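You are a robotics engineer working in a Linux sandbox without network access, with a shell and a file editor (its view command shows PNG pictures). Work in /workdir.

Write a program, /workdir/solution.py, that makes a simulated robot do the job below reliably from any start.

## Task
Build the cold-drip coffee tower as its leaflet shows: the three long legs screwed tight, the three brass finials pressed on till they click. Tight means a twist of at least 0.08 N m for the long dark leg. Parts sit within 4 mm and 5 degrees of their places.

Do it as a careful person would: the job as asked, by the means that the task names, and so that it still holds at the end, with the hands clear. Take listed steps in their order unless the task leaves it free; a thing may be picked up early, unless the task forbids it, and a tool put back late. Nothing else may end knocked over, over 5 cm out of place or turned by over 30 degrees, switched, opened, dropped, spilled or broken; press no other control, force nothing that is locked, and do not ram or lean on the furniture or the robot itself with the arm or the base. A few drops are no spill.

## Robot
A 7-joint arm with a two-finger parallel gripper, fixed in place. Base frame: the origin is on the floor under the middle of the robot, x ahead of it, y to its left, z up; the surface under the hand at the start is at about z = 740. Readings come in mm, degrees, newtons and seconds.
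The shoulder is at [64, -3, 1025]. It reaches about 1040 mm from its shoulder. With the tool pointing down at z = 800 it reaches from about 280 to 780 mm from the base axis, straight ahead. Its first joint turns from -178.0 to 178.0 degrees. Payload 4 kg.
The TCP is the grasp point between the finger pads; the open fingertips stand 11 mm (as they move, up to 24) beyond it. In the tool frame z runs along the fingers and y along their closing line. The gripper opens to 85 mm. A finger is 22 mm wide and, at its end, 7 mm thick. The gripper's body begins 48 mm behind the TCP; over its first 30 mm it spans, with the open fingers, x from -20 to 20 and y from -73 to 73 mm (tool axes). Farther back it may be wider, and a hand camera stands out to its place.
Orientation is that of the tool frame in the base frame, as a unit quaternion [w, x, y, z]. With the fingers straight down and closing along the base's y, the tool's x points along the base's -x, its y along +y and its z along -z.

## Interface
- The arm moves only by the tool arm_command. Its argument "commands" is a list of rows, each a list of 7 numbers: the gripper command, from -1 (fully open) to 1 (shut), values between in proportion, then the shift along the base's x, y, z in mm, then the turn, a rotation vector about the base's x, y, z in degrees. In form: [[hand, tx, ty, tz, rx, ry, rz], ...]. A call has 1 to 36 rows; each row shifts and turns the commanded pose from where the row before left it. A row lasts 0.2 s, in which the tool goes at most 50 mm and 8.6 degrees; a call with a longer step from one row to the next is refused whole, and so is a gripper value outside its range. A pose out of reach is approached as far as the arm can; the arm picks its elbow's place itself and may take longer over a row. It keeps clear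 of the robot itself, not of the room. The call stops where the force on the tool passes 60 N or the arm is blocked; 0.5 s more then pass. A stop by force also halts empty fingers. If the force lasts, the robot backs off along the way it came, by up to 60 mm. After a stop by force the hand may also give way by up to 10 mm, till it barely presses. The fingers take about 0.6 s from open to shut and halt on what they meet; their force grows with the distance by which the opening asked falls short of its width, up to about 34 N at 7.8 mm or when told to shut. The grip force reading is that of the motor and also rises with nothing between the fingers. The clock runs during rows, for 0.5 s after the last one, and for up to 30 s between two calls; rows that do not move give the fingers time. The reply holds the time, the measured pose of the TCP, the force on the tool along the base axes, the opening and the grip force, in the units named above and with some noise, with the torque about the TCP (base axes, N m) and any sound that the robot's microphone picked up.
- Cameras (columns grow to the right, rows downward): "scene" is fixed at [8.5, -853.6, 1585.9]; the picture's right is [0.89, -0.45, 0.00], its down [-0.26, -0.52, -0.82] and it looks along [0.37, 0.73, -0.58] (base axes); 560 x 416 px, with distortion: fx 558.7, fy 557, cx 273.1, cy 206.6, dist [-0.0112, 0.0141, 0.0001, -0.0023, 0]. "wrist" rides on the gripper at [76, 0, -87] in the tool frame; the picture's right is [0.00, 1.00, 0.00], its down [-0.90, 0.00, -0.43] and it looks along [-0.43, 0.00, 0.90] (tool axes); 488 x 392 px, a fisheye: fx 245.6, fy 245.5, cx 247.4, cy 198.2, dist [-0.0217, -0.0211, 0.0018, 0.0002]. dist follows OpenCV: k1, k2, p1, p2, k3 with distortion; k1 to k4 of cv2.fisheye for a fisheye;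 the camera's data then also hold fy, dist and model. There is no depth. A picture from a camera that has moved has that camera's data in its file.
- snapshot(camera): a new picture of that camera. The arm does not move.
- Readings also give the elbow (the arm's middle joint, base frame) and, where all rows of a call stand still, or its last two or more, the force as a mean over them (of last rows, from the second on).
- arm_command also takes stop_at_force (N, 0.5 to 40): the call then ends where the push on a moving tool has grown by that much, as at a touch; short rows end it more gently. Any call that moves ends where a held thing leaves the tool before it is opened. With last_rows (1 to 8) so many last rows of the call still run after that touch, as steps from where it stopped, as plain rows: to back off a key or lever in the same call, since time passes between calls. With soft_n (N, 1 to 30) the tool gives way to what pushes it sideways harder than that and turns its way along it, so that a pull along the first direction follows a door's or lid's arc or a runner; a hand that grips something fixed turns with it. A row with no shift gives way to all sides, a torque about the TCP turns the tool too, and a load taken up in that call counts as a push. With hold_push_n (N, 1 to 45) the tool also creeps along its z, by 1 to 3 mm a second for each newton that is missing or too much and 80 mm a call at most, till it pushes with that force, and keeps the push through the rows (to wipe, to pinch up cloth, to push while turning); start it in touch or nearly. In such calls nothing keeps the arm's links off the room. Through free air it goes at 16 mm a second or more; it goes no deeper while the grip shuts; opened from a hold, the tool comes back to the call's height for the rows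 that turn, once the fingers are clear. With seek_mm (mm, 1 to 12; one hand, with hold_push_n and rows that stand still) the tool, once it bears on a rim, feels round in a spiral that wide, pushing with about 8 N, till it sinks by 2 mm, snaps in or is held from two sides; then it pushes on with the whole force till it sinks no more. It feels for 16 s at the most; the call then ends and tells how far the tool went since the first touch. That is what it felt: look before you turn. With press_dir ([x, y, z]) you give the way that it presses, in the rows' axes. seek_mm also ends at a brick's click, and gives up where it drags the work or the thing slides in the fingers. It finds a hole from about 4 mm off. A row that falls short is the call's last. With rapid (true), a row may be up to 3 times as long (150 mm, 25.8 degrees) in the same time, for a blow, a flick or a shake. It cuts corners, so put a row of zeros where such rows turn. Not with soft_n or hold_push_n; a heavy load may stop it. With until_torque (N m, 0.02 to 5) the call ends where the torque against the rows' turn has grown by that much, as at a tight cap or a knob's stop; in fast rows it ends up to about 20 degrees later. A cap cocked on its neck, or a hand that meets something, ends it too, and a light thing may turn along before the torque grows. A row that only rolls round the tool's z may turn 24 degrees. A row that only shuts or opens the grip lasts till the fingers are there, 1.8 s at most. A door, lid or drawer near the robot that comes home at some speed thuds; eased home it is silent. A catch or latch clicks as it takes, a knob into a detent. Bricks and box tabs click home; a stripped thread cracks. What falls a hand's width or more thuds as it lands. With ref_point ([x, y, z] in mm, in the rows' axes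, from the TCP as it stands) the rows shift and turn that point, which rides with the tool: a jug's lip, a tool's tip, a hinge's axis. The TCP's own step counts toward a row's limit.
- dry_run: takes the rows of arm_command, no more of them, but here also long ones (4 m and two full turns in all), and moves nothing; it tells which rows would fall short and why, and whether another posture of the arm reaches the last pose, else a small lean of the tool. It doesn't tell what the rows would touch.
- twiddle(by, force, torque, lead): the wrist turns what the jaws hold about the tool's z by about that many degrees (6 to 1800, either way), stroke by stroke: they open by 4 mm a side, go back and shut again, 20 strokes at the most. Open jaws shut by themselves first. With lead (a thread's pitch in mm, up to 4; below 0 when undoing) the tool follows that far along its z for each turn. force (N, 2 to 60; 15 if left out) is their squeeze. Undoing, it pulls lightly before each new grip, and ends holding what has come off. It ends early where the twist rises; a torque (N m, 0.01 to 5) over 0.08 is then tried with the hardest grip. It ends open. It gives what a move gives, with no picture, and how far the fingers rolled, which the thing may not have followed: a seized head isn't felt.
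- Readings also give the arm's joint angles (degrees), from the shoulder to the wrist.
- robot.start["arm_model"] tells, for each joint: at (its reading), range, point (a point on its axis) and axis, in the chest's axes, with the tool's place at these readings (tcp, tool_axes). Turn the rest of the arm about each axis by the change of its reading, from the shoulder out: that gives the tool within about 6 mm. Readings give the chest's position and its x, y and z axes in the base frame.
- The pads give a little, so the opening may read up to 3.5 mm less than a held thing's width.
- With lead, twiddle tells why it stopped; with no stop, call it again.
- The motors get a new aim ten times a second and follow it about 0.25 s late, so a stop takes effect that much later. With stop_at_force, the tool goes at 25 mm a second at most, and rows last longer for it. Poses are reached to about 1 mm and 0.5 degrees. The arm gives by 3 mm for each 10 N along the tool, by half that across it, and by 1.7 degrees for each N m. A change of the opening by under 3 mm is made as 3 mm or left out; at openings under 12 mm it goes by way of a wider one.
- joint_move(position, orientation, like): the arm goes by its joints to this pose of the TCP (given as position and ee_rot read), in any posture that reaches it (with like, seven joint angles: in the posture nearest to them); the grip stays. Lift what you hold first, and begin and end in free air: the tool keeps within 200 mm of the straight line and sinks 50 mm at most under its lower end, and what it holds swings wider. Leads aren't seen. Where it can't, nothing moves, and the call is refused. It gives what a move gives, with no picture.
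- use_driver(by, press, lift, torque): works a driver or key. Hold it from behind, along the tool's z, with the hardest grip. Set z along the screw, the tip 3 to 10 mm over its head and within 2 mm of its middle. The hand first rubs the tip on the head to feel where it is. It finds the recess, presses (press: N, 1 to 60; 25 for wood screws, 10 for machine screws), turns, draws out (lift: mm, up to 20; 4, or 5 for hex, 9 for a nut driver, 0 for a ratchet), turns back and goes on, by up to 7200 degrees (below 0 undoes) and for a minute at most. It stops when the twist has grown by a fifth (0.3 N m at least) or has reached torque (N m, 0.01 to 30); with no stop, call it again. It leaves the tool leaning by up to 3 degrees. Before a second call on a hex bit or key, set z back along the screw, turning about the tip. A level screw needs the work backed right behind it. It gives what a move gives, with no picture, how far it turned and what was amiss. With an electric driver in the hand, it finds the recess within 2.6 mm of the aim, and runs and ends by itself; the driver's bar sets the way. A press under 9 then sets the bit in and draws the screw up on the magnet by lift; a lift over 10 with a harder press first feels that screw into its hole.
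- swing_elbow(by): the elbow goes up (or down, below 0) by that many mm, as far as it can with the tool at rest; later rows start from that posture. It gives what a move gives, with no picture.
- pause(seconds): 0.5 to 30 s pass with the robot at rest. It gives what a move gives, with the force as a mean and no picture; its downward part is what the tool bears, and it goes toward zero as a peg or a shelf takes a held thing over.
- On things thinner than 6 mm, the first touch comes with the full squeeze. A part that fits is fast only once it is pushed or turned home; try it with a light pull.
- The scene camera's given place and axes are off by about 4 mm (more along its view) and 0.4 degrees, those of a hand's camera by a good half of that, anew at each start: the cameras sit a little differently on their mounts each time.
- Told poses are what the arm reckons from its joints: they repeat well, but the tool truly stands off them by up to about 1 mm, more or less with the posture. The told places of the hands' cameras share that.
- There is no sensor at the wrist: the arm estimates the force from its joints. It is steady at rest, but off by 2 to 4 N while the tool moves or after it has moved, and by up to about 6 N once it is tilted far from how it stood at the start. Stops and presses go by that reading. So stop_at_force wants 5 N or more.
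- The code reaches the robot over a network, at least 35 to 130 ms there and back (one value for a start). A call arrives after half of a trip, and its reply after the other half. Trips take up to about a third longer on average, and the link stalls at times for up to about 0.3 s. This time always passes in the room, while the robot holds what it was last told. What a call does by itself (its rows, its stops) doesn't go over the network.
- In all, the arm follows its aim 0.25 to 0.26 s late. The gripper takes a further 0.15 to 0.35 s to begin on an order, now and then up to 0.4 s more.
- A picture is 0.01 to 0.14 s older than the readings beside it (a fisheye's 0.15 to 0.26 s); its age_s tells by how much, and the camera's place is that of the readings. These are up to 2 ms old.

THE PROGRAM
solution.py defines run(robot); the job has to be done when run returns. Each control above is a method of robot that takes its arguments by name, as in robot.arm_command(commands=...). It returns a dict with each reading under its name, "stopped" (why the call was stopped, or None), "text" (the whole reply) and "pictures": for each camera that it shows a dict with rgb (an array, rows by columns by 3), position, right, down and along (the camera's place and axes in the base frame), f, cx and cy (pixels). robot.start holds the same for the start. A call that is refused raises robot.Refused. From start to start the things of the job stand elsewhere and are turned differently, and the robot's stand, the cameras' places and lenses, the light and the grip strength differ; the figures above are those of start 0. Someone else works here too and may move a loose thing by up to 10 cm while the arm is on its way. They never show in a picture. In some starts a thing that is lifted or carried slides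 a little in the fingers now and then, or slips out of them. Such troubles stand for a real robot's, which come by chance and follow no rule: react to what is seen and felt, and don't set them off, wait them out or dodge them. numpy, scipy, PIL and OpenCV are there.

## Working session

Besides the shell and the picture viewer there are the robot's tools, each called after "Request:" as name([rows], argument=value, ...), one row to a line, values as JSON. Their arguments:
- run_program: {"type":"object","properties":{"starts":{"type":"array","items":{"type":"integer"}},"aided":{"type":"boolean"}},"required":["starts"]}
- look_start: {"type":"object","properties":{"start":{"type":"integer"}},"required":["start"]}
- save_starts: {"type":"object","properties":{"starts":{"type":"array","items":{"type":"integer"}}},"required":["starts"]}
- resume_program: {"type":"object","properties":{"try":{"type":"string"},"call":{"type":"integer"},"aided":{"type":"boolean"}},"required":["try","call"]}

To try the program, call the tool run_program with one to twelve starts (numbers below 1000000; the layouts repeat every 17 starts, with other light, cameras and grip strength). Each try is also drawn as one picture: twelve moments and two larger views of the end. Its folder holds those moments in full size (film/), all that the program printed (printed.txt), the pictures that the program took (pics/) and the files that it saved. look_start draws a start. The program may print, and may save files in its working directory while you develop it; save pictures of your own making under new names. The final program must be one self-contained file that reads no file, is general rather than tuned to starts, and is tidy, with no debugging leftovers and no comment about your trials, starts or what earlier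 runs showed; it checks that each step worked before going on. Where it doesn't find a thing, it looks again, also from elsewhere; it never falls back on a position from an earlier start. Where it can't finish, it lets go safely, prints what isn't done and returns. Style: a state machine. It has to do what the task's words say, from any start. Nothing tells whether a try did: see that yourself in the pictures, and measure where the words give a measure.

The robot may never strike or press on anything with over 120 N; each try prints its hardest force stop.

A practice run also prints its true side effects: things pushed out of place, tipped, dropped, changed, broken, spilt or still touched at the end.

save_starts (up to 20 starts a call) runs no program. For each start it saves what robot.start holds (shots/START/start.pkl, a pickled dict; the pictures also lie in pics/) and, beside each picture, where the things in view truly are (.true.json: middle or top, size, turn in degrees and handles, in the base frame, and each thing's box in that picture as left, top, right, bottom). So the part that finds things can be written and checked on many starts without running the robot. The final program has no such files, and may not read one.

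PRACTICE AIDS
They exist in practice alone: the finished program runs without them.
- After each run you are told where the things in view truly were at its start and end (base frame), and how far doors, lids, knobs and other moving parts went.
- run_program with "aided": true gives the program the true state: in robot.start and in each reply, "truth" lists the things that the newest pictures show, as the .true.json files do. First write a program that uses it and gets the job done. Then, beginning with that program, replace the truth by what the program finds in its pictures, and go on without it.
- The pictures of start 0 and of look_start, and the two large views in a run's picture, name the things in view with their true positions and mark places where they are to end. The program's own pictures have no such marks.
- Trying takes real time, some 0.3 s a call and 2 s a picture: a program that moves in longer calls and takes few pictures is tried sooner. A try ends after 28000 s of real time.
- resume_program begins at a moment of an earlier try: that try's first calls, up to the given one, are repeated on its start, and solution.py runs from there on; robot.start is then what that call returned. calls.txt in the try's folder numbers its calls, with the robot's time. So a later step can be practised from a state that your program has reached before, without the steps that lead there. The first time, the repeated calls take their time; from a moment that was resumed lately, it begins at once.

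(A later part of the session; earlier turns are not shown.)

```bash
cd /workdir; ls; wc -l src/*.py; cat src/a_head.py src/b_shapes.py
```

```text
dev
pics
runs
shots
solution.py
src
start0
tmp
    94 src/a_head.py
   376 src/b_shapes.py
   283 src/c_sight.py
   223 src/d_arm.py
   289 src/e_scene.py
   254 src/f_plan.py
   529 src/g_job.py
  2048 total
"""Builds the cold-drip coffee tower. Lengths are in mm, angles in degrees, forces in newtons."""
from contextlib import suppress
from copy import copy
from dataclasses import dataclass, field, replace
from itertools import product

import cv2
import numpy as np
from scipy.ndimage import gaussian_filter1d
from scipy.spatial import Delaunay
from scipy.spatial.transform import Rotation

UP = np.array([0.0, 0.0, 1.0])
TABLE = 740.0


class Trouble(Exception):
    """Something did not go as intended; the message says what was seen or felt."""


# ---------------------------------------------------------------- geometry

def unit(v):
    v = np.asarray(v, float)
    return v / (np.linalg.norm(v, axis=-1, keepdims=True) + 1e-12)


def wrap(angle):
    return (angle + 180.0) % 360.0 - 180.0


def heading(angle):
    a = np.radians(angle)
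    return np.stack([np.cos(a), np.sin(a), 0 * a], -1)


def bearing(v):
    v = np.asarray(v, float)
    return np.degrees(np.arctan2(v[..., 1], v[..., 0]))


def turn(vector):
    """The rotation matrix of a rotation vector."""
    return Rotation.from_rotvec(vector, degrees=True).as_matrix()


def turn_vector(matrix):
    return Rotation.from_matrix(matrix).as_rotvec(degrees=True)


def pointing_down(yaw, lean=0.0):
    """Tool axes with the camera's side toward `yaw` and the fingers swung that way by `lean`."""
    return turn(UP * yaw) @ turn([0, -lean, 0]) @ np.diag([1.0, -1.0, -1.0])


@dataclass
class Pose:
    p: np.ndarray
    R: np.ndarray = field(default_factory=lambda: np.eye(3))

    def __post_init__(self):
        self.p = np.array(self.p, float)

    def __call__(self, points):
        return np.asarray(points, float) @ self.R.T + self.p

    def __matmul__(self, other):
        return Pose(self(other.p), self.R @ other.R)

    def inverse(self):
        return Pose(-self.p @ self.R, self.R.T)

    def moved(self, shift):
        return Pose(self.p + shift, self.R)

    def at_height(self, z):
        return Pose([self.p[0], self.p[1], z], self.R)

    @property
    def yaw(self):
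        return float(bearing(self.R[:, 0]))

    @property
    def tilt(self):
        return float(np.degrees(np.arccos(np.clip(self.R[2, 2], -1, 1))))


def standing(x, y, z, yaw=0.0):
    return Pose([x, y, z], turn(UP * yaw))


def tipped(tilt):
    return Pose((0, 0, 0), turn([0, tilt, 0]))


# ---------------------------------------------------------------- shapes of the things

@dataclass
class Solid:
    """An upright block with rounded corners; with no half-sides it is a cylinder. One can see through its `hole`."""
    low: float
    high: float
    radius: float = 0.0
    half: tuple = (0.0, 0.0)
    centre: tuple = (0.0, 0.0)
    hole: float = 0.0

    def beside(self, points):
        """How far points lie outside of the block's footprint."""
        x, y = (np.abs(points[..., k] - self.centre[k]) - self.half[k] for k in (0, 1))
        return np.sqrt(np.maximum(x, 0) ** 2 + np.maximum(y, 0) ** 2) + np.minimum(np.maximum(x, y), 0) - self.radius

    def hides(self, points, depth=0.0):
        """Which points lie inside the block by more than that depth."""
        return ((points[..., 2] > self.low + depth) & (points[..., 2] < self.high - depth) & (self.beside(points) < -depth)
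                & (np.hypot(points[..., 0], points[..., 1]) >= self.hole + depth * (self.hole > 0)))

    def corners(self):
        return np.array([(*(np.multiply((i, j), self.half) + self.centre), z)
                         for i, j, z in product((1, -1), (1, -1), (self.low, self.high))])

    def skin(self, step=10.0):
        """Points on the block's walls and on its two ends."""
        if self.radius:
            outline = self.radius * heading(np.linspace(0, 360, max(8, int(6.3 * self.radius / step)), False))[:, :2]
        else:
            corners = np.array([(1, 1), (-1, 1), (-1, -1), (1, -1), (1, 1)]) * self.half
            outline = np.vstack([np.linspace(a, b, int(np.linalg.norm(b - a) / step) + 1, False)
                                 for a, b in zip(corners, corners[1:])])
        levels = np.linspace(self.low, self.high, int((self.high - self.low) / step) + 2)
        rings = [(1.0, z) for z in levels] + [(k, z) for k in (0.66, 0.33) for z in (self.low, self.high)]
        return np.vstack([np.c_[outline * k + self.centre, np.full(len(outline), z)] for k, z in rings])


def block(x0, x1, y0, y1, low, high, hole=0.0):
    return Solid(low, high, half=((x1 - x0) / 2, (y1 - y0) / 2), centre=((x0 + x1) / 2, (y0 + y1) / 2), hole=hole)


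def tube(low, high, radius, wall=2.5):
    return Solid(low, high, radius, hole=radius - wall)


def skin_of(solids, step=9.0):
    return np.vstack([solid.skin(step) for solid in solids])


# The outlines below give, for an eye at some place, points on an edge with the edge's direction and outward side.

@dataclass
class Hull:
    """The silhouette of the convex hull of some points, as far as it lies under the height `below`."""
    colour: str
    points: np.ndarray
    count: int
    below: float = np.inf

    def edge(self, eye):
        rays = self.points - eye
        sight = unit(rays.mean(0))
        across = unit(np.cross(sight, (0.6, 0.8, 0.01)))
        flat = rays @ np.array([across, np.cross(sight, across)]).T / np.maximum(rays @ sight, 5)[:, None]
        order = cv2.convexHull((1000 * flat).astype(np.float32), returnPoints=False)[:, 0]
        order = np.r_[order, order[0]]
        run = np.r_[0, np.cumsum(np.linalg.norm(np.diff(flat[order], axis=0), axis=1))]
        side, share = np.divmod(np.interp((np.arange(self.count) + 0.5) / self.count * run[-1], run, range(len(run))), 1)
        first, last = self.points[order[side.astype(int)]], self.points[order[side.astype(int) + 1]]
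        points, along = first + share[:, None] * (last - first), unit(last - first)
        out = unit(np.cross(along, points - eye))
        out *= np.sign(((points - self.points.mean(0)) * out).sum(1))[:, None]
        keep = points[:, 2] < self.below
        return points[keep], along[keep], out[keep]


def lathe(*profile, centre=(0.0, 0.0), step=7.5):
    """Points on circles, each given as (radius, height)."""
    return np.vstack([radius * heading(np.arange(0, 360, step)) + (*centre, z) for radius, z in profile])


@dataclass
class Bore:
    """The outline of a round hole; a blind one shows only from below."""
    colour: str
    radius: float
    low: float
    high: float
    centre: tuple = (0.0, 0.0)
    blind: bool = False

    def edge(self, eye):
        out = heading(np.linspace(0, 360, int(np.clip(2 * self.radius, 12, 56)), False))
        points = self.radius * out + (*self.centre, 0.0)
        points[:, 2] = np.where(((eye - points) * out).sum(1) < 0, self.low, self.high)
        if self.blind and unit(eye)[2] > -0.25:
            points = out = np.zeros((0, 3))
        return points, np.cross(UP, out), -out


@dataclass
class Band:
    """A thin coloured line round a glass."""
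    colour: str
    radius: float
    height: float

    def edge(self, eye):
        out = heading(np.linspace(0, 360, 60, False))
        return self.radius * out + self.height * UP, np.cross(UP, out), out


def ring(inner, outer, centres=((0.0, 0.0),)):
    def region(xy):
        distances = [np.linalg.norm(xy - centre, axis=-1) for centre in centres]
        return np.any([(d >= inner) & (d <= outer) for d in distances], axis=0)
    return region


def rim_of(solid, inner, outer):
    def region(xy):
        distance = solid.beside(xy)
        return (distance >= inner) & (distance <= outer)
    return region


@dataclass(eq=False)
class Kind:
    """How a kind of thing is built, from the middle of its underside, and how it is told from others.

    Each clue is (colour, height, region, share): so large a share of the region has that colour.
    """
    name: str
    solids: list
    outlines: list
    clues: list
    rests_at: float = TABLE
    turns: int = 0

    @property
    def height(self):
        return max(solid.high for solid in self.solids)

    @property
    def reach(self):
        return max(solid.radius + max(np.abs(solid.centre) + solid.half) for solid in self.solids)

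    def resting(self, tilt, yaw=0.0, level=0.0):
        """Its pose when it lies at that tilt on a level plane, with its middle over the origin."""
        x, z = tipped(tilt)((0, 0, self.height / 2))[0], tipped(tilt)(skin_of(self.solids))[:, 2].min()
        return standing(0, 0, level, yaw) @ tipped(tilt).moved((-x, 0, -z))


STUDS = ((58.0, 0.0), (-35.0, -60.0), (-35.0, 60.0))
BASE_SLAB = block(-62.4, 85.5, -85.0, 85.0, 8.0, 21.2)
PLATE_SLAB = block(-49.8, 73.0, -74.9, 74.9, 0.0, 8.2, hole=24.0)
RACK_SLAB = block(-58.0, 58.0, -82.0, 82.0, 0.0, 14.0)
STAND_SLAB = block(-30.0, 30.0, -30.0, 30.0, 0.0, 12.0)
BEHIND_LEAFLET = block(110.0, 380.0, -270.0, 270.0, 0.0, 1.0)

BASE = Kind(
    "base", [BASE_SLAB, tube(23, 31, 34)] + [Solid(23, 34, 2.5, centre=stud) for stud in STUDS],
    [Hull("grey", BASE_SLAB.corners(), 100), Hull("brass", lathe((33.8, 23), (33.8, 30.6)), 56), Bore("brass", 31, 23, 30.6)]
    + [Hull("brass", lathe((2.5, 23), (2.5, 34.2), centre=stud), 16) for stud in STUDS],
    [("brass", 27, ring(30, 34), 0.7), ("grey", 23, ring(40, 54), 0.8), ("grey", 23, rim_of(BASE_SLAB, -14, -4), 0.95),
     ("table", 16, rim_of(BASE_SLAB, 6, 16), 0.9)], turns=360)
RACK = Kind(
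    "rack", [RACK_SLAB] + [Solid(14, 26, 3, centre=peg) for peg in product((-35, 35), (-55, 0, 55))],
    [Hull("wood", RACK_SLAB.corners(), 80)],
    [("wood", 14, rim_of(RACK_SLAB, -14, -3), 0.9), ("wood", 14, rim_of(RACK_SLAB, -60, -14), 0.6),
     ("table", 10, rim_of(RACK_SLAB, 6, 16), 0.85)], turns=180)
STAND = Kind(
    "stand", [STAND_SLAB, Solid(12, 72, 8)], [Hull("wood", STAND_SLAB.corners(), 60)],
    [("wood", 12, rim_of(STAND_SLAB, -14, -3), 0.9), ("table", 8, rim_of(STAND_SLAB, 6, 14), 0.85),
     ("wood", 55, ring(0, 5), 0.7)], turns=90)
REST = Kind("shelf rest", [block(-148, 148, y - 5, y + 5, 0, 18) for y in (-42, 42)] + [block(-7, 7, -37, 37, 0, 12)], [], [])
LEAFLET = Kind(
    "leaflet", [block(32 * k - 4, 32 * k + 32, -215, 215, 0, 66 * (k + 1)) for k in range(4)] + [BEHIND_LEAFLET], [],
    [("not table", 0, rim_of(block(6, 30, -200, 200, 0, 0), -99, 0), 0.98),
     ("white", 0, rim_of(block(2, 14, -200, 200, 0, 0), -99, 0), 0.7),
     ("table", 0, rim_of(block(-30, -6, -200, 200, 0, 0), -99, 0), 0.9),
     ("table", 0, ring(0, 10, ((6, -228), (6, 228))), 0.8)], turns=360)
PLATE = Kind(
    "walnut plate", [PLATE_SLAB],
    [Hull("walnut", PLATE_SLAB.corners(), 100), Bore("walnut", 24.1, 0, 8.2)]
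    + [Bore("walnut", 4.5, 8, 8, stud) for stud in STUDS],
    [("walnut", 8, rim_of(PLATE_SLAB, -14, -3), 0.98), ("not walnut", 5, ring(0, 19), 0.95),
     ("walnut", 8, ring(29, 44), 0.95), ("not walnut", 5, rim_of(PLATE_SLAB, 5, 15), 0.95)], 758.0, 360)
LEG = Kind(
    "long leg", [Solid(0, 115, 9), Solid(115, 141, 4)],
    [Hull("dark", lathe((8.85, 0), (8.85, 115)), 56, 114.9), Hull("brass", lathe((3.85, 119), (3.85, 137.7), (2.2, 141)), 20)],
    [("walnut", 108, ring(0, 5), 0.7), ("dark", 70, ring(0, 5), 0.8), ("dark", 30, ring(0, 5), 0.8),
     ("brass", 132, ring(0, 2.5), 0.5), ("not walnut", 90, ring(16, 22), 0.6)], 754.0)
POST = Kind(
    "short post", [Solid(0, 85, 9), Solid(85, 104, 4)],
    [Hull("black", lathe((8.8, 0), (8.8, 85)), 50, 84.9), Hull("brass", lathe((3.85, 87), (3.85, 100), (2.2, 104)), 18)],
    [("black", 72, ring(0, 5), 0.7), ("black", 45, ring(0, 5), 0.7), ("black", 20, ring(0, 5), 0.7),
     ("brass", 98, ring(0, 2.5), 0.4), ("not black", 60, ring(16, 22), 0.6)], 754.0)
BEAKER = Kind(
    "red banded beaker", [tube(0, 75, 29)], [Band("red line", 29.0, 62.9)],
    [("red line", 63, ring(27.5, 30.5), 0.45), ("not red line", 63, ring(0, 22), 0.9),
     ("not red", 63, ring(20, 36), 0.8), ("table", 20, ring(40, 54), 0.6)])
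TANK = Kind(
    "blue banded tank", [tube(0, 12, 23.5), tube(12, 80, 30)], [Band("blue line", 30.0, 67.0)],
    [("blue line", 67, ring(28.5, 31.5), 0.45), ("not table", 10, ring(0, 20), 0.6),
     ("not blue", 12, ring(0, 26), 0.8), ("table", 20, ring(40, 54), 0.6)])
CYLINDER = Kind(
    "green flanged cylinder", [tube(0, 58, 23.3), tube(20, 24, 29, 6)], [Hull("green", lathe((29, 20.1), (29, 24.1)), 60)],
    [("green", 22, ring(24, 28.5), 0.6), ("not green", 22, ring(34, 40), 0.9), ("not green", 22, ring(0, 16), 0.8)])
RED_LID = Kind(
    "red funnel lid", [Solid(0, 6, 26), Solid(6, 15, 29)],
    [Hull("red", lathe((26.2, 0), (29.1, 11), (29.1, 15)), 60), Bore("red", 5.9, 0, 0)],
    [("red", 13, ring(12, 26), 0.95), ("not red", 11, ring(35, 42), 0.9), ("table", 11, ring(37, 44), 0.3)])
BLUE_LID = Kind(
    "blue lid", [Solid(0, 6, 26), Solid(6, 15, 30)],
    [Hull("blue", lathe((26, 0), (30, 12), (30, 14.5)), 60), Bore("blue", 3.4, 13, 13)],
    [("blue", 15, ring(9, 27), 0.95), ("not blue", 11, ring(36, 43), 0.9), ("table", 11, ring(38, 45), 0.3)])
FILTER = Kind(
    "filter disc", [Solid(0, 6, 19), Solid(6, 56, 1.5), Solid(56, 70, 6.5)],
    [Hull("white", lathe((19.3, 5), (19.3, 5.5)), 44), Hull("not table", lathe((6.5, 56), (6.5, 70)), 24)],
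    [("white", 5, ring(5, 16), 0.85), ("not white", 5, ring(23, 29), 0.9), ("table", 5, ring(24, 30), 0.6)])
FINIAL = Kind(
    "brass finial", [Solid(0, 20, 9.5)], [Hull("shiny brass", lathe((9.15, 0), (9.15, 12.5), (7.8, 17.5), (5.8, 20)), 36)],
    [("brass", 10, ring(0, 7), 0.85), ("not brass", 10, ring(16, 22), 0.9), ("table", 10, ring(17, 24), 0.6)])
VALVE = Kind(
    "valve pin", [Solid(0, 88, 2.5), Solid(88, 105, 9)],
    [Hull("brass", lathe((9, 88), (9, 103), (7, 105)), 36), Hull("not table", lathe((2.5, 4), (2.5, 80)), 30, 79.9)],
    [("brass", 97, ring(0, 6), 0.8), ("not brass", 97, ring(15, 21), 0.6), ("wood", 0, ring(14, 26), 0.8)], 752.0)


def spine(low, high, aside=0.0):
    """Points along a thing's axis, or that far to both sides of it."""
    return np.array([(0, y, z) for z in np.linspace(low, high, int((high - low) / 14) + 3) for y in {aside, -aside}])


def hoop(radius, height):
    return lathe((radius, height), step=24)


HOLDERS = {LEG: RACK, POST: RACK, VALVE: STAND, PLATE: REST}

# The flat things that a part can fall onto, with the height of their tops.
BOARDS = {BASE: 23.0, RACK: 14.0, STAND: 12.0, REST: 18.0, PLATE: 8.2}

# The tilts at which a part that has fallen comes to rest.
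TILTS = {LEG: (90, 180), POST: (90, 180), BEAKER: (90, 180), TANK: (90, 180), CYLINDER: (99, 71, 180), FILTER: (102,),
         FINIAL: (90, 180), VALVE: (86, 180), RED_LID: (180,), BLUE_LID: (180,), PLATE: ()}
PROPPED = (15, 30, 55, 75, 90, 105, 125, 160)

# Colours that show whichever way up a part is, as (colour, points, share of the points that have it).
PAINT = {
    LEG: [("walnut", spine(6, 110), 0.7), ("dark", spine(6, 110), 0.85), ("gold", spine(121, 137), 0.5),
          ("not walnut", spine(6, 110, 18), 0.7)],
    POST: [("black", spine(5, 80), 0.75), ("gold", spine(90, 100), 0.4), ("not black", spine(5, 80, 18), 0.7)],
    BEAKER: [("red line", hoop(29, 63), 0.45), ("glass", spine(6, 50, 12), 0.7), ("not red", spine(6, 70, 12), 0.8)],
    TANK: [("blue line", hoop(30, 67), 0.45), ("glass", spine(16, 55, 12), 0.7), ("not blue", spine(6, 55, 12), 0.8)],
    CYLINDER: [("green", hoop(26.5, 22), 0.55), ("not green", hoop(38, 22), 0.8), ("glass", spine(34, 54, 10), 0.6)],
    FILTER: [("white", hoop(11, 4), 0.8), ("not white", hoop(28, 4), 0.7), ("not table", spine(59, 67), 0.8),
             ("wire", spine(14, 52), 0.5)],
    FINIAL: [("gold", spine(4, 15, 4), 0.8), ("not gold", spine(-4, 24, 18), 0.85)],
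    VALVE: [("gold", spine(91, 102, 4), 0.8), ("not gold", spine(84, 108, 18), 0.8), ("wire", spine(4, 78), 0.5),
            ("not gold", spine(20, 70, 10), 0.8)],
    RED_LID: [("red", hoop(19, 8), 0.95), ("not red", hoop(39, 8), 0.9)],
    BLUE_LID: [("blue", hoop(19, 8), 0.95), ("not blue", hoop(40, 8), 0.9)],
    PLATE: [("walnut", hoop(36, 8), 0.95), ("not walnut", hoop(14, 4), 0.9),
            ("walnut", block(-43, 66, -68, 68, 8, 8).skin(30)[:18], 0.95),
            ("not walnut", block(-59, 82, -84, 84, 4, 4).skin(30)[:22], 0.85)],
}

# Outlines that help to tell one end of a fallen part from the other.
ENDS = {
    BEAKER: [Hull("glass", lathe((28.7, 0), (28.7, 75)), 60)], TANK: [Hull("glass", lathe((23, 0), (30, 12), (30, 80)), 60)],
    CYLINDER: [Hull("glass", lathe((23, 0), (23, 58)), 50)],
    FILTER: [Hull("wire", lathe((1.5, 10), (1.5, 54)), 24), Hull("white", lathe((19.2, 0), (19.2, 0.5)), 44)],
    FINIAL: [Bore("shiny brass", 4.2, 0, 0, blind=True)],
}

# Outlines that show when a part is in its seat, where these are not its usual ones.
SEATED = {FILTER: [Hull("white", lathe((6.3, 69.9), (6.3, 70)), 30)]}

# The colours and the outlines of glasses that stand upside down, when their bands hardly show.
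UPTURNED = {
    BEAKER: ([("glass", hoop(23, 0), 0.85), ("glass", hoop(10, 0), 0.85), ("not glass", hoop(38, 0), 0.75)],
             [Hull("glass", lathe((28.2, 0), (28.2, 3)), 60), *BEAKER.outlines]),
    TANK: ([("steel", hoop(16, 0), 0.95), ("not steel", hoop(32, 0), 0.7), ("glass", hoop(28, 14), 0.4)],
           [Hull("steel", lathe((21.5, 0), (21.5, 0.3)), 60)]),
}


def attitudes(kind, tilt, level, step):
    """The poses of a part that rests at that tilt, with its mark over the origin."""
    pose = kind.resting(tilt, 0.0, level)
    pose = pose.moved(Thing(kind, pose).mark * (-1, -1, 0))
    return [standing(0, 0, 0, yaw) @ pose for yaw in (np.arange(0, 360, step) if kind.turns or tilt % 180 else (0,))]


@dataclass(eq=False)
class Thing:
    """A thing of some kind in some pose; `shown_by` holds outlines that stand in for its usual ones."""
    kind: Kind
    pose: Pose
    shown_by: list = None

    @property
    def upturned(self):
        return self.kind in UPTURNED and self.pose.tilt > 170

    @property
    def paint(self):
        return UPTURNED[self.kind][0] if self.upturned else PAINT[self.kind]

    @property
    def outlines(self):
        return UPTURNED[self.kind][1] if self.upturned else self.shown_by or self.kind.outlines

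    @property
    def middle(self):
        return self.pose((0, 0, self.kind.height / 2))

    @property
    def mark(self):
        """Where a part's most telling colour is."""
        return self.pose(PAINT[self.kind][0][1].mean(0))

    @property
    def skin(self):
        return self.pose(skin_of(self.kind.solids))

    @property
    def upright(self):
        return self.pose.tilt < 45

    def apart_from(self, things):
        return all(np.linalg.norm(thing.middle - self.middle) > 15 for thing in things)

    def straighten(self):
        """Drops a slight tilt, and rolls a round thing about its axis till its y is level."""
        if self.pose.tilt < min(5, 150 / self.kind.reach):
            self.pose = standing(*self.middle - self.kind.height / 2 * UP, self.pose.yaw)
        elif not self.kind.turns:
            self.pose = standing(*self.pose.p, bearing(self.pose.R[:, 2])) @ tipped(self.pose.tilt)

    def obstacles(self):
        """Upright solids that take in the thing, each with its frame."""
        if self.pose.tilt < 6:
            return [(standing(*self.pose.p, self.pose.yaw), solid) for solid in self.kind.solids]
        frame = standing(*self.pose.p, bearing(self.pose.R[:, 2]))
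        skins = [(frame.inverse() @ self.pose)(solid.skin()) for solid in self.kind.solids]
        return [(frame, block(*np.c_[points.min(0), points.max(0)].ravel())) for points in skins]

    def beside(self, places):
        """How far places lie outside of the thing's footprint."""
        points = np.insert(places[..., :2], 2, TABLE, axis=-1)
        return np.min([solid.beside(frame.inverse()(points)) for frame, solid in self.obstacles()], axis=0)


def fingertips(opening):
    """How far the fingertips stand beyond the TCP."""
    return np.sqrt(57.15 ** 2 - (opening / 2 - 5.44) ** 2) - 32.9


def hand_solids(opening):
    """The gripper and its camera in the tool's frame."""
    pad, tip = opening / 2, fingertips(opening)
    solids = [Solid(-360, -255, 65), Solid(-255, -100, 47), Solid(-100, -72, 38), block(-30, 30, -42, 42, -100, -70),
              block(30, 92, -16, 16, -125, -80), block(30, 82, -48, 48, -172, -130), block(-56, -30, -25, 25, -125, -78)]
    for side in (1, -1):
        for depth, inner, outer, low, high in ((11, pad, pad + 8, tip - 30, tip), (13, pad, pad + 19, tip - 42, tip - 30),
                                               (20, pad + 2, pad + 31, tip - 60, tip - 40),
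                                               (20, 10, max(pad + 31, 52), -95, tip - 60)):
            solids.append(block(-depth, depth, *sorted((side * inner, side * outer)), low, high))
    return solids
```

```bash
cd /workdir; cat src/g_job.py
```

```text
# ---------------------------------------------------------------- the job

SWEEP = [(330, a) for a in (-65, -35, -5, 25, 55)] + [(560, a) for a in (55, 31, 7, -17, -41, -65)]
THREAD = 4.0
PECKS = [np.zeros(3), *(1.3 * heading(np.arange(0, 360, 60))), *(2.6 * heading(np.arange(30, 360, 60)))]
PATIENCE = 12


def aloft(distance, azimuth):
    """A pose high over the table."""
    return Pose(SHOULDER + heading(azimuth) * distance, pointing_down(azimuth, 10)).at_height(1130)


class Job:
    """The state machine: each state is a method that returns the next one."""

    def __init__(self, robot):
        self.robot, self.arm, self.scene = robot, Arm(robot), Scene()
        self.table_colour, self.mount_error = np.array([140.0, 170.0, 155.0]), None
        self.views, self.checked, self.cleared = [], [], []
        self.part = self.plan = self.shelf = self.stroke = None
        self.hold = self.held_width = self.origin = None
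        self.felt_home = False
        self.troubles = self.attempts = 0

    def run(self):
        state = self.survey
        while state:
            try:
                state = state()
            except (Trouble, self.robot.Refused) as trouble:
                print(f"trouble with part {len(self.scene.built) + 1}: {trouble}")
                self.troubles += 1
                state = self.recover if self.troubles <= PATIENCE and self.arm.knocks < 3 else self.give_up

    # ---- moving and looking

    def in_the_way(self):
        return self.scene.things(but=[self.part] if self.hold else [])

    def body(self):
        opening = max(self.arm.opening, 8)
        return laden(self.part, self.hold, opening) if self.hold else skin_of(hand_solids(opening))

    def way_to(self, goal):
        return route(self.arm.pose, goal, self.body(), self.in_the_way(), CARRYING if self.hold else EMPTY_HANDED)

    def travel(self, goal):
        poses = self.way_to(goal)
        if poses is None:
            raise Trouble("there is no free way for the hand")
        self.arm.follow(poses)

    def open_wide(self):
        """Opens the hand, after rising to where the fingers have room for that."""
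        heights = np.arange(0, 300, 10)
        points = self.arm.pose(skin_of(hand_solids(WIDE_OPEN))) + np.outer(heights, UP)[:, None]
        height = heights[np.argmax(crowding(points, self.scene.things()) < 100)]
        if height:
            self.arm.rise(height + 5)
        self.arm.grip(WIDE_OPEN)

    def picture(self):
        self.arm.rest()
        view = View(self.robot.snapshot(camera="wrist")["pictures"]["wrist"], self.table_colour)
        self.table_colour = view.table_colour
        if self.mount_error is not None:
            view.mount(self.mount_error)
        view.hide(self.arm.pose, hand_solids(self.arm.opening))
        return view

    def look_at(self, point, distance, turned=0.0, through=(), leaning=0.0):
        """A picture of a point from about that distance, with the hand turned about so far off its azimuth."""
        sight = np.array([-np.sin(np.radians(20)), 0, np.cos(np.radians(20))])
        poses, costs = [], []
        for farther, roll, lean in product((0, 60, 130, 220), range(-150, 151, 15), (0, 12, 25, 40, 55, -15)):
            axes = pointing_down(bearing(point - SHOULDER) + roll, lean)
            poses.append(Pose(point - axes @ (sight * (distance + farther) + CAMERA), axes))
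            costs.append(farther / 40 + abs(roll - turned) / 15 + abs(lean - leaning) / 12)
        body, things = self.body(), self.in_the_way()
        around = point + 14 * heading(np.arange(0, 360, 60))
        for hidden, k in product((0, 3, 6), np.argsort(costs)):
            pose = poses[k]
            if (slack(pose.p, pose.R) > 6 and blocked(around, pose(CAMERA), self.scene.things(through)).sum() <= hidden
                    and pose_costs([pose], body, things)[0] < 4 and self.way_to(pose)):
                self.travel(pose)
                return self.picture()
        raise Trouble("there is no place to look from")

    # ---- the part in the hand

    def goal(self):
        """The pose that the part is being taken to."""
        return (self.shelf or self.scene.seat()) @ self.plan.rest

    def entry(self):
        return 0.0 if self.shelf else self.scene.step.entry

    def tool_at_goal(self, above):
        return (self.goal() @ self.hold.inverse()).moved(above * UP)

    def height_over_goal(self):
        return self.arm.pose(self.hold.p)[2] - self.goal().p[2]

    def start_of_seat(self):
        """How far over its seat the part comes to rest by itself."""
        return THREAD if self.scene.step.kind is LEG else 0.0

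    def holds(self):
        return bool(self.hold) and abs(self.arm.opening - self.held_width) < 1.8

    def confirm_hold(self):
        if not self.holds():
            raise Trouble(f"the {self.part.kind.name} has slipped out of the fingers")
        self.part.pose = self.arm.pose @ self.hold

    def fit_hold(self, view, spread, searches):
        """Fits the held part's outline; `spread` is across the pads, toward them and up."""
        pivot = standing(*self.part.pose(self.plan.grip.middle), bearing(self.arm.pose.R[:, 1]) - 90)
        return self.scene.fit([view], [self.part], spread, searches, pivot)

    def inspect_hold(self):
        """Takes a picture of the part in the fingers, and follows it where it has plainly swung or slid sideways."""
        view, part = self.picture(), self.part
        self.confirm_hold()
        straight, swung = (self.fit_hold(view, spread, (18, 12, 7, 4, 2, 2))
                           for spread in ((0, 0, 8, 0, 0, 0), (1, 0, 8, 0, 4, 1)))
        if swung.reaches(0.65) and swung.met > 1.3 * straight.met:
            middle = part.pose(self.plan.grip.middle)
            part.pose = (swung.change @ part.pose).moved((middle - swung.change(middle)) * UP)
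            self.hold = self.arm.pose.inverse() @ part.pose
        return view.without([part, Thing(part.kind, part.pose.moved(-SLIDE * UP))])

    def lower(self, aside):
        """Takes the part that far to the side of its seat and lowers it till it touches; tells at what height."""
        near = self.entry() + 3
        self.arm.settle(self.tool_at_goal(max(self.height_over_goal(), near)).moved(aside), self.hold.p)
        if not self.arm.feel((near - self.height_over_goal()) * UP):
            self.arm.settle(self.tool_at_goal(near).moved(aside), self.hold.p)
            self.arm.feel(-(near + 6 - self.start_of_seat()) * UP)
        self.confirm_hold()
        return self.height_over_goal()

    def lift_off(self):
        """Lifts the part over the rim of its seat, even if it has slid far down in the fingers."""
        self.arm.rise(self.entry() + 4 - np.clip(self.height_over_goal() - 30, 0, self.entry()), 4.0)

    def goes_home(self, aside):
        if self.lower(aside) > self.start_of_seat() + 2:
            self.arm.press(10)
            self.confirm_hold()
        if abs(self.height_over_goal() - self.start_of_seat()) <= (ASKEW if self.plan.grip.tilt else 2.5):
            return True
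        self.arm.ease_off()
        self.lift_off()
        return False

    def find_shelf(self):
        """A free spot to which the part in the hand can be taken, or else the place that it came from."""
        for spot in self.scene.free_spots(self.part):
            shelves = [spot @ standing(0, 0, 0, spin) for spin in ALL_ROUND]
            tools = [shelf @ self.plan.rest @ self.hold.inverse() for shelf in shelves]
            costs = pose_costs(tools, skin_of(hand_solids(self.arm.opening + 10)), self.in_the_way(), HEADROOM)
            if costs.min() < 100 and self.way_to(tools[costs.argmin()].moved(HEADROOM * UP)):
                return shelves[costs.argmin()]
        return self.origin @ self.plan.rest.inverse()

    def clear_part(self):
        """Raises the fingers till they are over the part."""
        self.arm.rise(max(self.part.skin[:, 2].max() + 12 - self.arm.pose(self.body())[:, 2].min(), 10))

    # ---- states

    def survey(self):
        """Sweeps the camera over the table and finds the tower and the parts."""
        if self.scene.base:
            self.travel(aloft(330, bearing(self.arm.pose.p - SHOULDER)))
        self.arm.grip(WIDE_OPEN)
        self.arm.unfold(aloft(*SWEEP[0]).moved(20 * UP))
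        self.views = []
        for place in SWEEP:
            self.arm.follow([aloft(*place)], 45)
            self.views.append(self.picture())
        if self.mount_error is None:
            likeness, pose = Chart(self.views, (520, 0), 680, 4.0).find(BASE)[0]
            if likeness < 0.4:
                raise Trouble("the base is not to be seen")
            self.scene.base = Thing(BASE, pose)
        elif not self.scene.follow_tower(self.views) and not self.scene.find_tower(self.views):
            raise Trouble("the tower is not to be seen")
        self.scene.find_others(self.views)
        if self.mount_error is None:
            return self.calibrate
        self.scene.take_stock(self.views)
        self.scene.note_bare_table()
        return self.choose

    def calibrate(self):
        """Looks at the base from several sides, to learn how the camera sits on the hand."""
        scene = self.scene
        self.arm.raise_elbow()
        scene.find_missing(self.views)
        views = [self.look_at(scene.base.pose((5, 0, 30)), distance, turned, [scene.base])
                 for distance, turned in ((300, -105), (210, -75), (190, -15), (290, 15), (210, 60), (250, 105))]
        result = match(views, [scene.base], scene.things(but=[scene.base]), scene.base.pose, (10, 10, 0, 0, 0, 5),
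                       (14, 9, 5, 3, 2, 2), (3, 3, 3, 0.5, 0.5, 0.5))
        if not result.reaches(0.6):
            raise Trouble("the base is not where it was")
        scene.base.pose, self.mount_error = result.change @ scene.base.pose, result.mount
        self.views += views
        for view in self.views:
            view.mount(self.mount_error)
        scene.loose = []
        scene.find_others(self.views)
        scene.find_missing(self.views)
        scene.note_rest()
        scene.note_bare_table()
        scene.note_start(self.views)
        return self.choose

    def choose(self):
        """Picks out the next part, or first one that the growing tower would box in."""
        scene = self.scene
        if len(scene.built) == len(STEPS):
            return self.finish
        kind = scene.step.kind
        for thing in scene.loose:
            if thing.kind is not kind and thing not in self.checked:
                self.checked.append(thing)
                if not thing.upright or boxed_in(scene, thing):
                    self.part = thing
                    return self.prepare
        candidates = [thing for thing in scene.loose if thing.kind is kind]
        if candidates:
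            if self.part not in candidates:
                self.part = min(candidates, key=lambda thing: np.linalg.norm(thing.pose.p - scene.seat().p))
            return self.prepare
        if self.felt_home and self.troubles > 2:
            self.part = Thing(kind, scene.seat())
            scene.loose.append(self.part)
            return self.accept
        self.part, scene.ghosts = None, []
        scene.upset.setdefault(kind, scene.seat().p)
        raise Trouble(f"no {kind.name} is to be seen")

    def examine(self):
        """Has a close look at the part; tells whether it is there."""
        scene, part = self.scene, self.part
        if part.kind in scene.upset and not scene.in_seat(part):
            views = [self.look_at(part.middle, 170 + part.kind.height / 2, turned, [part], -15) for turned in (-105, 0, 105)]
            return scene.identify(views, part) > (0.27 if part.kind in (BEAKER, TANK, CYLINDER, FILTER) else 0.4)
        return any(scene.refine([self.look_at(part.middle, distance + part.kind.height / 2, turned, [part])], part)
                   for distance, turned in ((230, 0), (290, 75)))

    def prepare(self):
        """Plans how to take the part to its seat, or else to a better place on the table."""
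        scene, part = self.scene, self.part
        self.attempts += 1
        if self.attempts > PATIENCE + 4:
            return self.give_up
        self.open_wide()
        self.arm.raise_elbow()
        if not self.examine():
            scene.rule_out(part)
            raise Trouble(f"the {part.kind.name} is not where it was")
        self.shelf = self.plan = None
        if part.kind is scene.step.kind and (part.upright or part.kind is VALVE):
            self.plan = plan_to_seat(scene, part)
        if self.plan is None:
            self.shelf, self.plan = plan_to_table(scene, part)
        return self.grasp if self.plan else self.make_room

    def make_room(self):
        """Pushes a part that the hand cannot grip into the open, or else first moves aside what stands nearest to it."""
        scene, part = self.scene, self.part
        self.stroke = plan_push(scene, part)
        if self.stroke:
            return self.push
        distances = {thing: thing.beside(part.skin).min() for thing in scene.loose if thing not in (part, *self.cleared)}
        for thing in sorted(distances, key=distances.get):
            self.shelf, self.plan = plan_to_table(scene, thing) if distances[thing] < 110 else (None, None)
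            if self.plan:
                self.part = thing
                self.cleared.append(thing)
                return self.grasp
        raise Trouble(f"the hand cannot get at the {part.kind.name}")

    def push(self):
        """Pushes the part along with the shut fingers."""
        start, shift = self.stroke
        rise = (self.part.skin[:, 2].max() + 12 - start(skin_of(hand_solids(0)))[:, 2].min()) * UP
        self.arm.grip(0)
        self.travel(start.moved(rise))
        self.arm.settle(start.moved(rise))
        if self.arm.feel(-rise, 9.0, 4.0) or self.arm.feel(shift, 9.0, 4.0):
            self.scene.barred.append(start)
        self.part.pose = self.part.pose.moved((self.arm.pose.p - start.p) * (1, 1, 0))
        self.scene.lose(self.part)
        self.arm.follow([self.arm.pose.moved(-4 * unit(shift))])
        self.arm.rise(rise[2] + 20)
        return self.search

    def grasp(self):
        """Hovers over the part, looks closely, goes down and grips it."""
        part, grip = self.part, self.plan.grip
        rise = hover(part, grip)
        self.arm.grip(grip.width + grip.play)
        self.travel((part.pose @ self.plan.tool).moved(rise))
        result = self.scene.fit([self.picture()], [part], (4, 4, 0, 0, 0, 2), (8, 5, 3, 2))
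        if result.reaches():
            part.pose = result.change @ part.pose
        elif (result.shown >= 20 and not result.reaches(0.5 if part.upright else 0.3) and self.troubles < 4
              and not self.scene.in_seat(part)):
            self.scene.rule_out(part)
            raise Trouble(f"the {part.kind.name} is not where it was")
        target = part.pose @ self.plan.tool
        self.arm.settle(target.moved(rise))
        if self.arm.feel(target.p - self.arm.pose.p, 9.0, 4.0):
            self.scene.barred.append(target)
            raise Trouble(f"the fingers met something on their way to the {part.kind.name}")
        self.arm.settle(target, (0, 0, fingertips(grip.width)))
        self.arm.grip(grip.width - 5)
        self.arm.rest(1)
        if abs(self.arm.opening - grip.width + 0.3) > 2.5:
            raise Trouble(f"the fingers did not close on the {part.kind.name}")
        hold = self.arm.pose.inverse() @ part.pose
        self.hold, self.held_width = hold.moved((0, -hold(grip.middle)[1], 0)), self.arm.opening
        if part.kind in (LEG, FINIAL) and self.scene.in_seat(part):
            return self.release
        self.felt_home, self.origin = False, part.pose
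        self.confirm_hold()
        result = self.fit_hold(self.picture(), (1.5, 0.3, 0, 0, 0, 2), (6, 4, 2, 2))
        if result.reaches(0.65):
            self.hold = self.arm.pose.inverse() @ result.change @ part.pose
        return self.draw_out if part.kind in self.scene.upset else self.carry

    def draw_out(self):
        """Takes up a part that may be caught on something by feel, and out from under the tower's plates."""
        if any(self.arm.feel(shift, 9.0, 4.0) for shift in (8 * UP, self.plan.way_out, 12 * UP)):
            self.part.pose, self.hold = self.arm.pose @ self.hold, None
            raise Trouble(f"the {self.part.kind.name} is caught on something")
        return self.carry

    def carry(self):
        """Lifts the part, takes it over its seat and measures both."""
        self.arm.rise(20, 4.0)
        if self.part.kind is PLATE and not self.shelf:
            aside = -165 * unit(self.scene.base.pose.R @ np.multiply(self.plan.grip.middle, (1, 1, 0)))
            lookouts = [self.tool_at_goal(self.entry() + above).moved(aside) for above in range(70, 20, -10)]
            for lookout in [pose for pose in lookouts if slack(pose.p, pose.R) > 4 and self.way_to(pose)][:1]:
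                self.travel(lookout)
                self.find_seat(self.inspect_hold())
        self.travel(self.tool_at_goal(self.entry() + HEADROOM))
        view = self.inspect_hold()
        if self.shelf:
            return self.put_down
        if self.part.kind is not PLATE:
            self.find_seat(view)
        return self.seat

    def find_seat(self, view):
        if not self.scene.follow_tower([view]):
            raise Trouble("the tower is not where it was")

    def put_down(self):
        self.arm.settle(self.tool_at_goal(HEADROOM), self.hold.p)
        self.arm.feel(-(HEADROOM + 8) * UP)
        self.confirm_hold()
        return self.release

    def seat(self):
        """Lowers the part into its seat by feel."""
        self.arm.heard = ""
        return self.release if self.goes_home(PECKS[0]) else self.probe

    def probe(self):
        """Sets the part on the rim of its seat, to feel how far it has slid down in the fingers."""
        slide = self.lower(6.5 * self.arm.pose.R[:, 1] * (1, 1, 0)) - self.entry()
        self.arm.ease_off()
        if not -4 < slide < 32:
            raise Trouble("the seat is not to be felt where it should be")
        self.hold = self.hold.moved(-slide * UP @ self.arm.pose.R)
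        self.arm.rise(3, 4.0)
        self.inspect_hold()
        return self.peck

    def peck(self):
        """Tries the seat again, and then a little to each side."""
        if any(self.goes_home(aside) for aside in PECKS):
            return self.release
        raise Trouble(f"the {self.part.kind.name} does not go into its seat")

    def release(self):
        part = self.part
        self.arm.ease_off()
        part.pose, self.hold = self.arm.pose @ self.hold, None
        self.arm.grip(self.plan.grip.width + 10)
        if self.shelf:
            self.clear_part()
            part.pose = self.goal()
            return self.search if self.troubles > 1 else self.choose
        self.felt_home = part.kind not in (LEG, FINIAL)
        return {LEG: self.screw, FINIAL: self.snap_on}.get(part.kind, self.check)

    def screw(self):
        """Turns the leg down its stud till the twist rises, then nips it up till it slips in the hardest grip."""
        seat, grip = self.scene.seat(), GRIPS[LEG][0]
        start = Pose(seat.p) @ grip.tool(bearing(seat.p - SHOULDER) + 60, 0)
        turned = 0.0
        for _ in range(6):
            above = start.moved(max(THREAD - turned / 360, 0) * UP)
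            self.arm.follow([above])
            self.arm.settle(above)
            rolled, tight = self.arm.twiddle(520, 0.14)
            turned += rolled
            if self.arm.opening < 10:
                raise Trouble("the leg is not between the fingers")
            if tight and (turned > 1300 or rolled < 20):
                break
        else:
            raise Trouble("the leg does not come tight")
        self.arm.grip(0)
        self.arm.send([(0, 0, 0, 0, 0, -4)] * 6 + [np.zeros(6)] * 2)
        self.arm.grip(grip.width + 10)
        self.part.pose, self.felt_home = seat, True
        return self.check

    def snap_on(self):
        """Presses the finial with the shut fingertips, harder and harder, till it clicks."""
        self.clear_part()
        self.arm.grip(0)
        top = self.scene.seat()((0, 0, FINIAL.height + 7))
        leans = [(yaw, lean) for lean in (0, 6, -6, 12, -12) for yaw in range(0, 360, 15)]
        poses = [Pose(top, pointing_down(*way)) @ Pose((0, 0, -fingertips(0))) for way in leans]
        costs = pose_costs(poses, self.body(), self.scene.things(but=[self.part]), 10)
        above = poses[np.argmin(costs + [abs(lean) / 3 + abs(wrap(yaw - self.arm.pose.yaw)) / 90 for yaw, lean in leans])]
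        self.travel(above.moved(10 * UP))
        self.arm.settle(above, (0, 0, fingertips(0)))
        self.arm.feel(-12 * UP)
        for _ in range(32):
            if "snap" in self.arm.heard or self.arm.force[2] > 53:
                break
            self.arm.send([(0, 0, -2, 0, 0, 0), np.zeros(6)])
        self.arm.send([(0, 0, 10, 0, 0, 0)] * 4)
        if "snap" not in self.arm.heard:
            raise Trouble("the finial has not clicked")
        self.felt_home = True
        return self.check

    def check(self):
        """Looks from several sides whether the part sits where it belongs."""
        scene, part = self.scene, self.part
        self.clear_part()
        self.open_wide()
        for sides in ((-45, 45), (-100, 0, 100)):
            views = [self.look_at(part.pose((0, 0, part.kind.height)), 180, turned, [part]) for turned in sides]
            scene.follow_tower(views, (12, 7, 4, 2))
            part.pose = seat = scene.seat()
            if scene.refine(views, part, (2, 2, 0.5, 2, 2, 2), (5, 3, 2, 2), share=0.38):
                break
        else:
            raise Trouble(f"the {part.kind.name} is not to be seen in its place")
        off = np.linalg.norm((part.middle - seat((0, 0, part.kind.height / 2))) * (1, 1, 0.8))
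        if off > 3.5 or part.pose.tilt > 4:
            raise Trouble(f"the {part.kind.name} sits {off:.0f} mm and {part.pose.tilt:.0f} degrees off its place")
        part.pose = standing(*part.middle[:2], seat.p[2], seat.yaw)
        return self.accept

    def accept(self):
        self.scene.loose.remove(self.part)
        self.scene.built.append(self.part)
        self.scene.barred, self.cleared, self.part, self.felt_home = [], [], None, False
        self.troubles = self.attempts = 0
        return self.choose

    def recover(self):
        """Gets clear, then tries again with what is still in the hand, or looks for what is not."""
        scene, part = self.scene, self.part
        self.arm.rest()
        if self.holds():
            if self.troubles > 1 and part.kind is not VALVE and not self.shelf:
                self.shelf = self.find_shelf()
            self.arm.rise(self.entry() + 10)
            return self.carry
        if self.hold:
            part.pose, self.hold = self.arm.pose @ self.hold, None
            if not self.shelf and np.linalg.norm((part.pose.p - scene.seat().p)[:2]) < 10:
                part.pose = scene.seat().moved(self.start_of_seat() * UP)
            else:
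                part.pose = standing(*part.middle[:2], TABLE)
                scene.lose(part)
        if part:
            scene.upset.setdefault(part.kind, part.middle)
        if self.arm.opening > self.arm.asked + 1:
            self.arm.grip(self.arm.opening + 8)
        self.arm.rise(50)
        return self.search if part else self.survey

    def search(self):
        """Looks round the place where the part was last seen, and over the whole table if it is not there."""
        self.open_wide()
        self.views = [self.look_at(self.part.middle, 330, turned, [self.part]) for turned in (-75, 0, 75)]
        self.scene.take_stock(self.views)
        return self.survey if self.troubles > 1 or self.scene.lacks(self.part.kind) else self.choose

    def give_up(self):
        """Puts down what is in the hand, gets clear and tells what is missing."""
        with suppress(Trouble, self.robot.Refused):
            if self.holds():
                self.shelf = self.find_shelf()
                self.travel(self.tool_at_goal(HEADROOM))
        with suppress(Trouble, self.robot.Refused):
            if self.holds():
                self.arm.feel(-(self.arm.pose.p[2] - TABLE) * UP, pace=4.0)
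            self.arm.grip(self.arm.opening + 12)
            self.arm.rise(100)
        print("not done:", ", ".join(step.kind.name for step in STEPS[len(self.scene.built):]))
        return None

    def finish(self):
        self.travel(aloft(330, bearing(self.arm.pose.p - SHOULDER)))
        print("the tower is built")
        return None


def run(robot):
    Job(robot).run()
```

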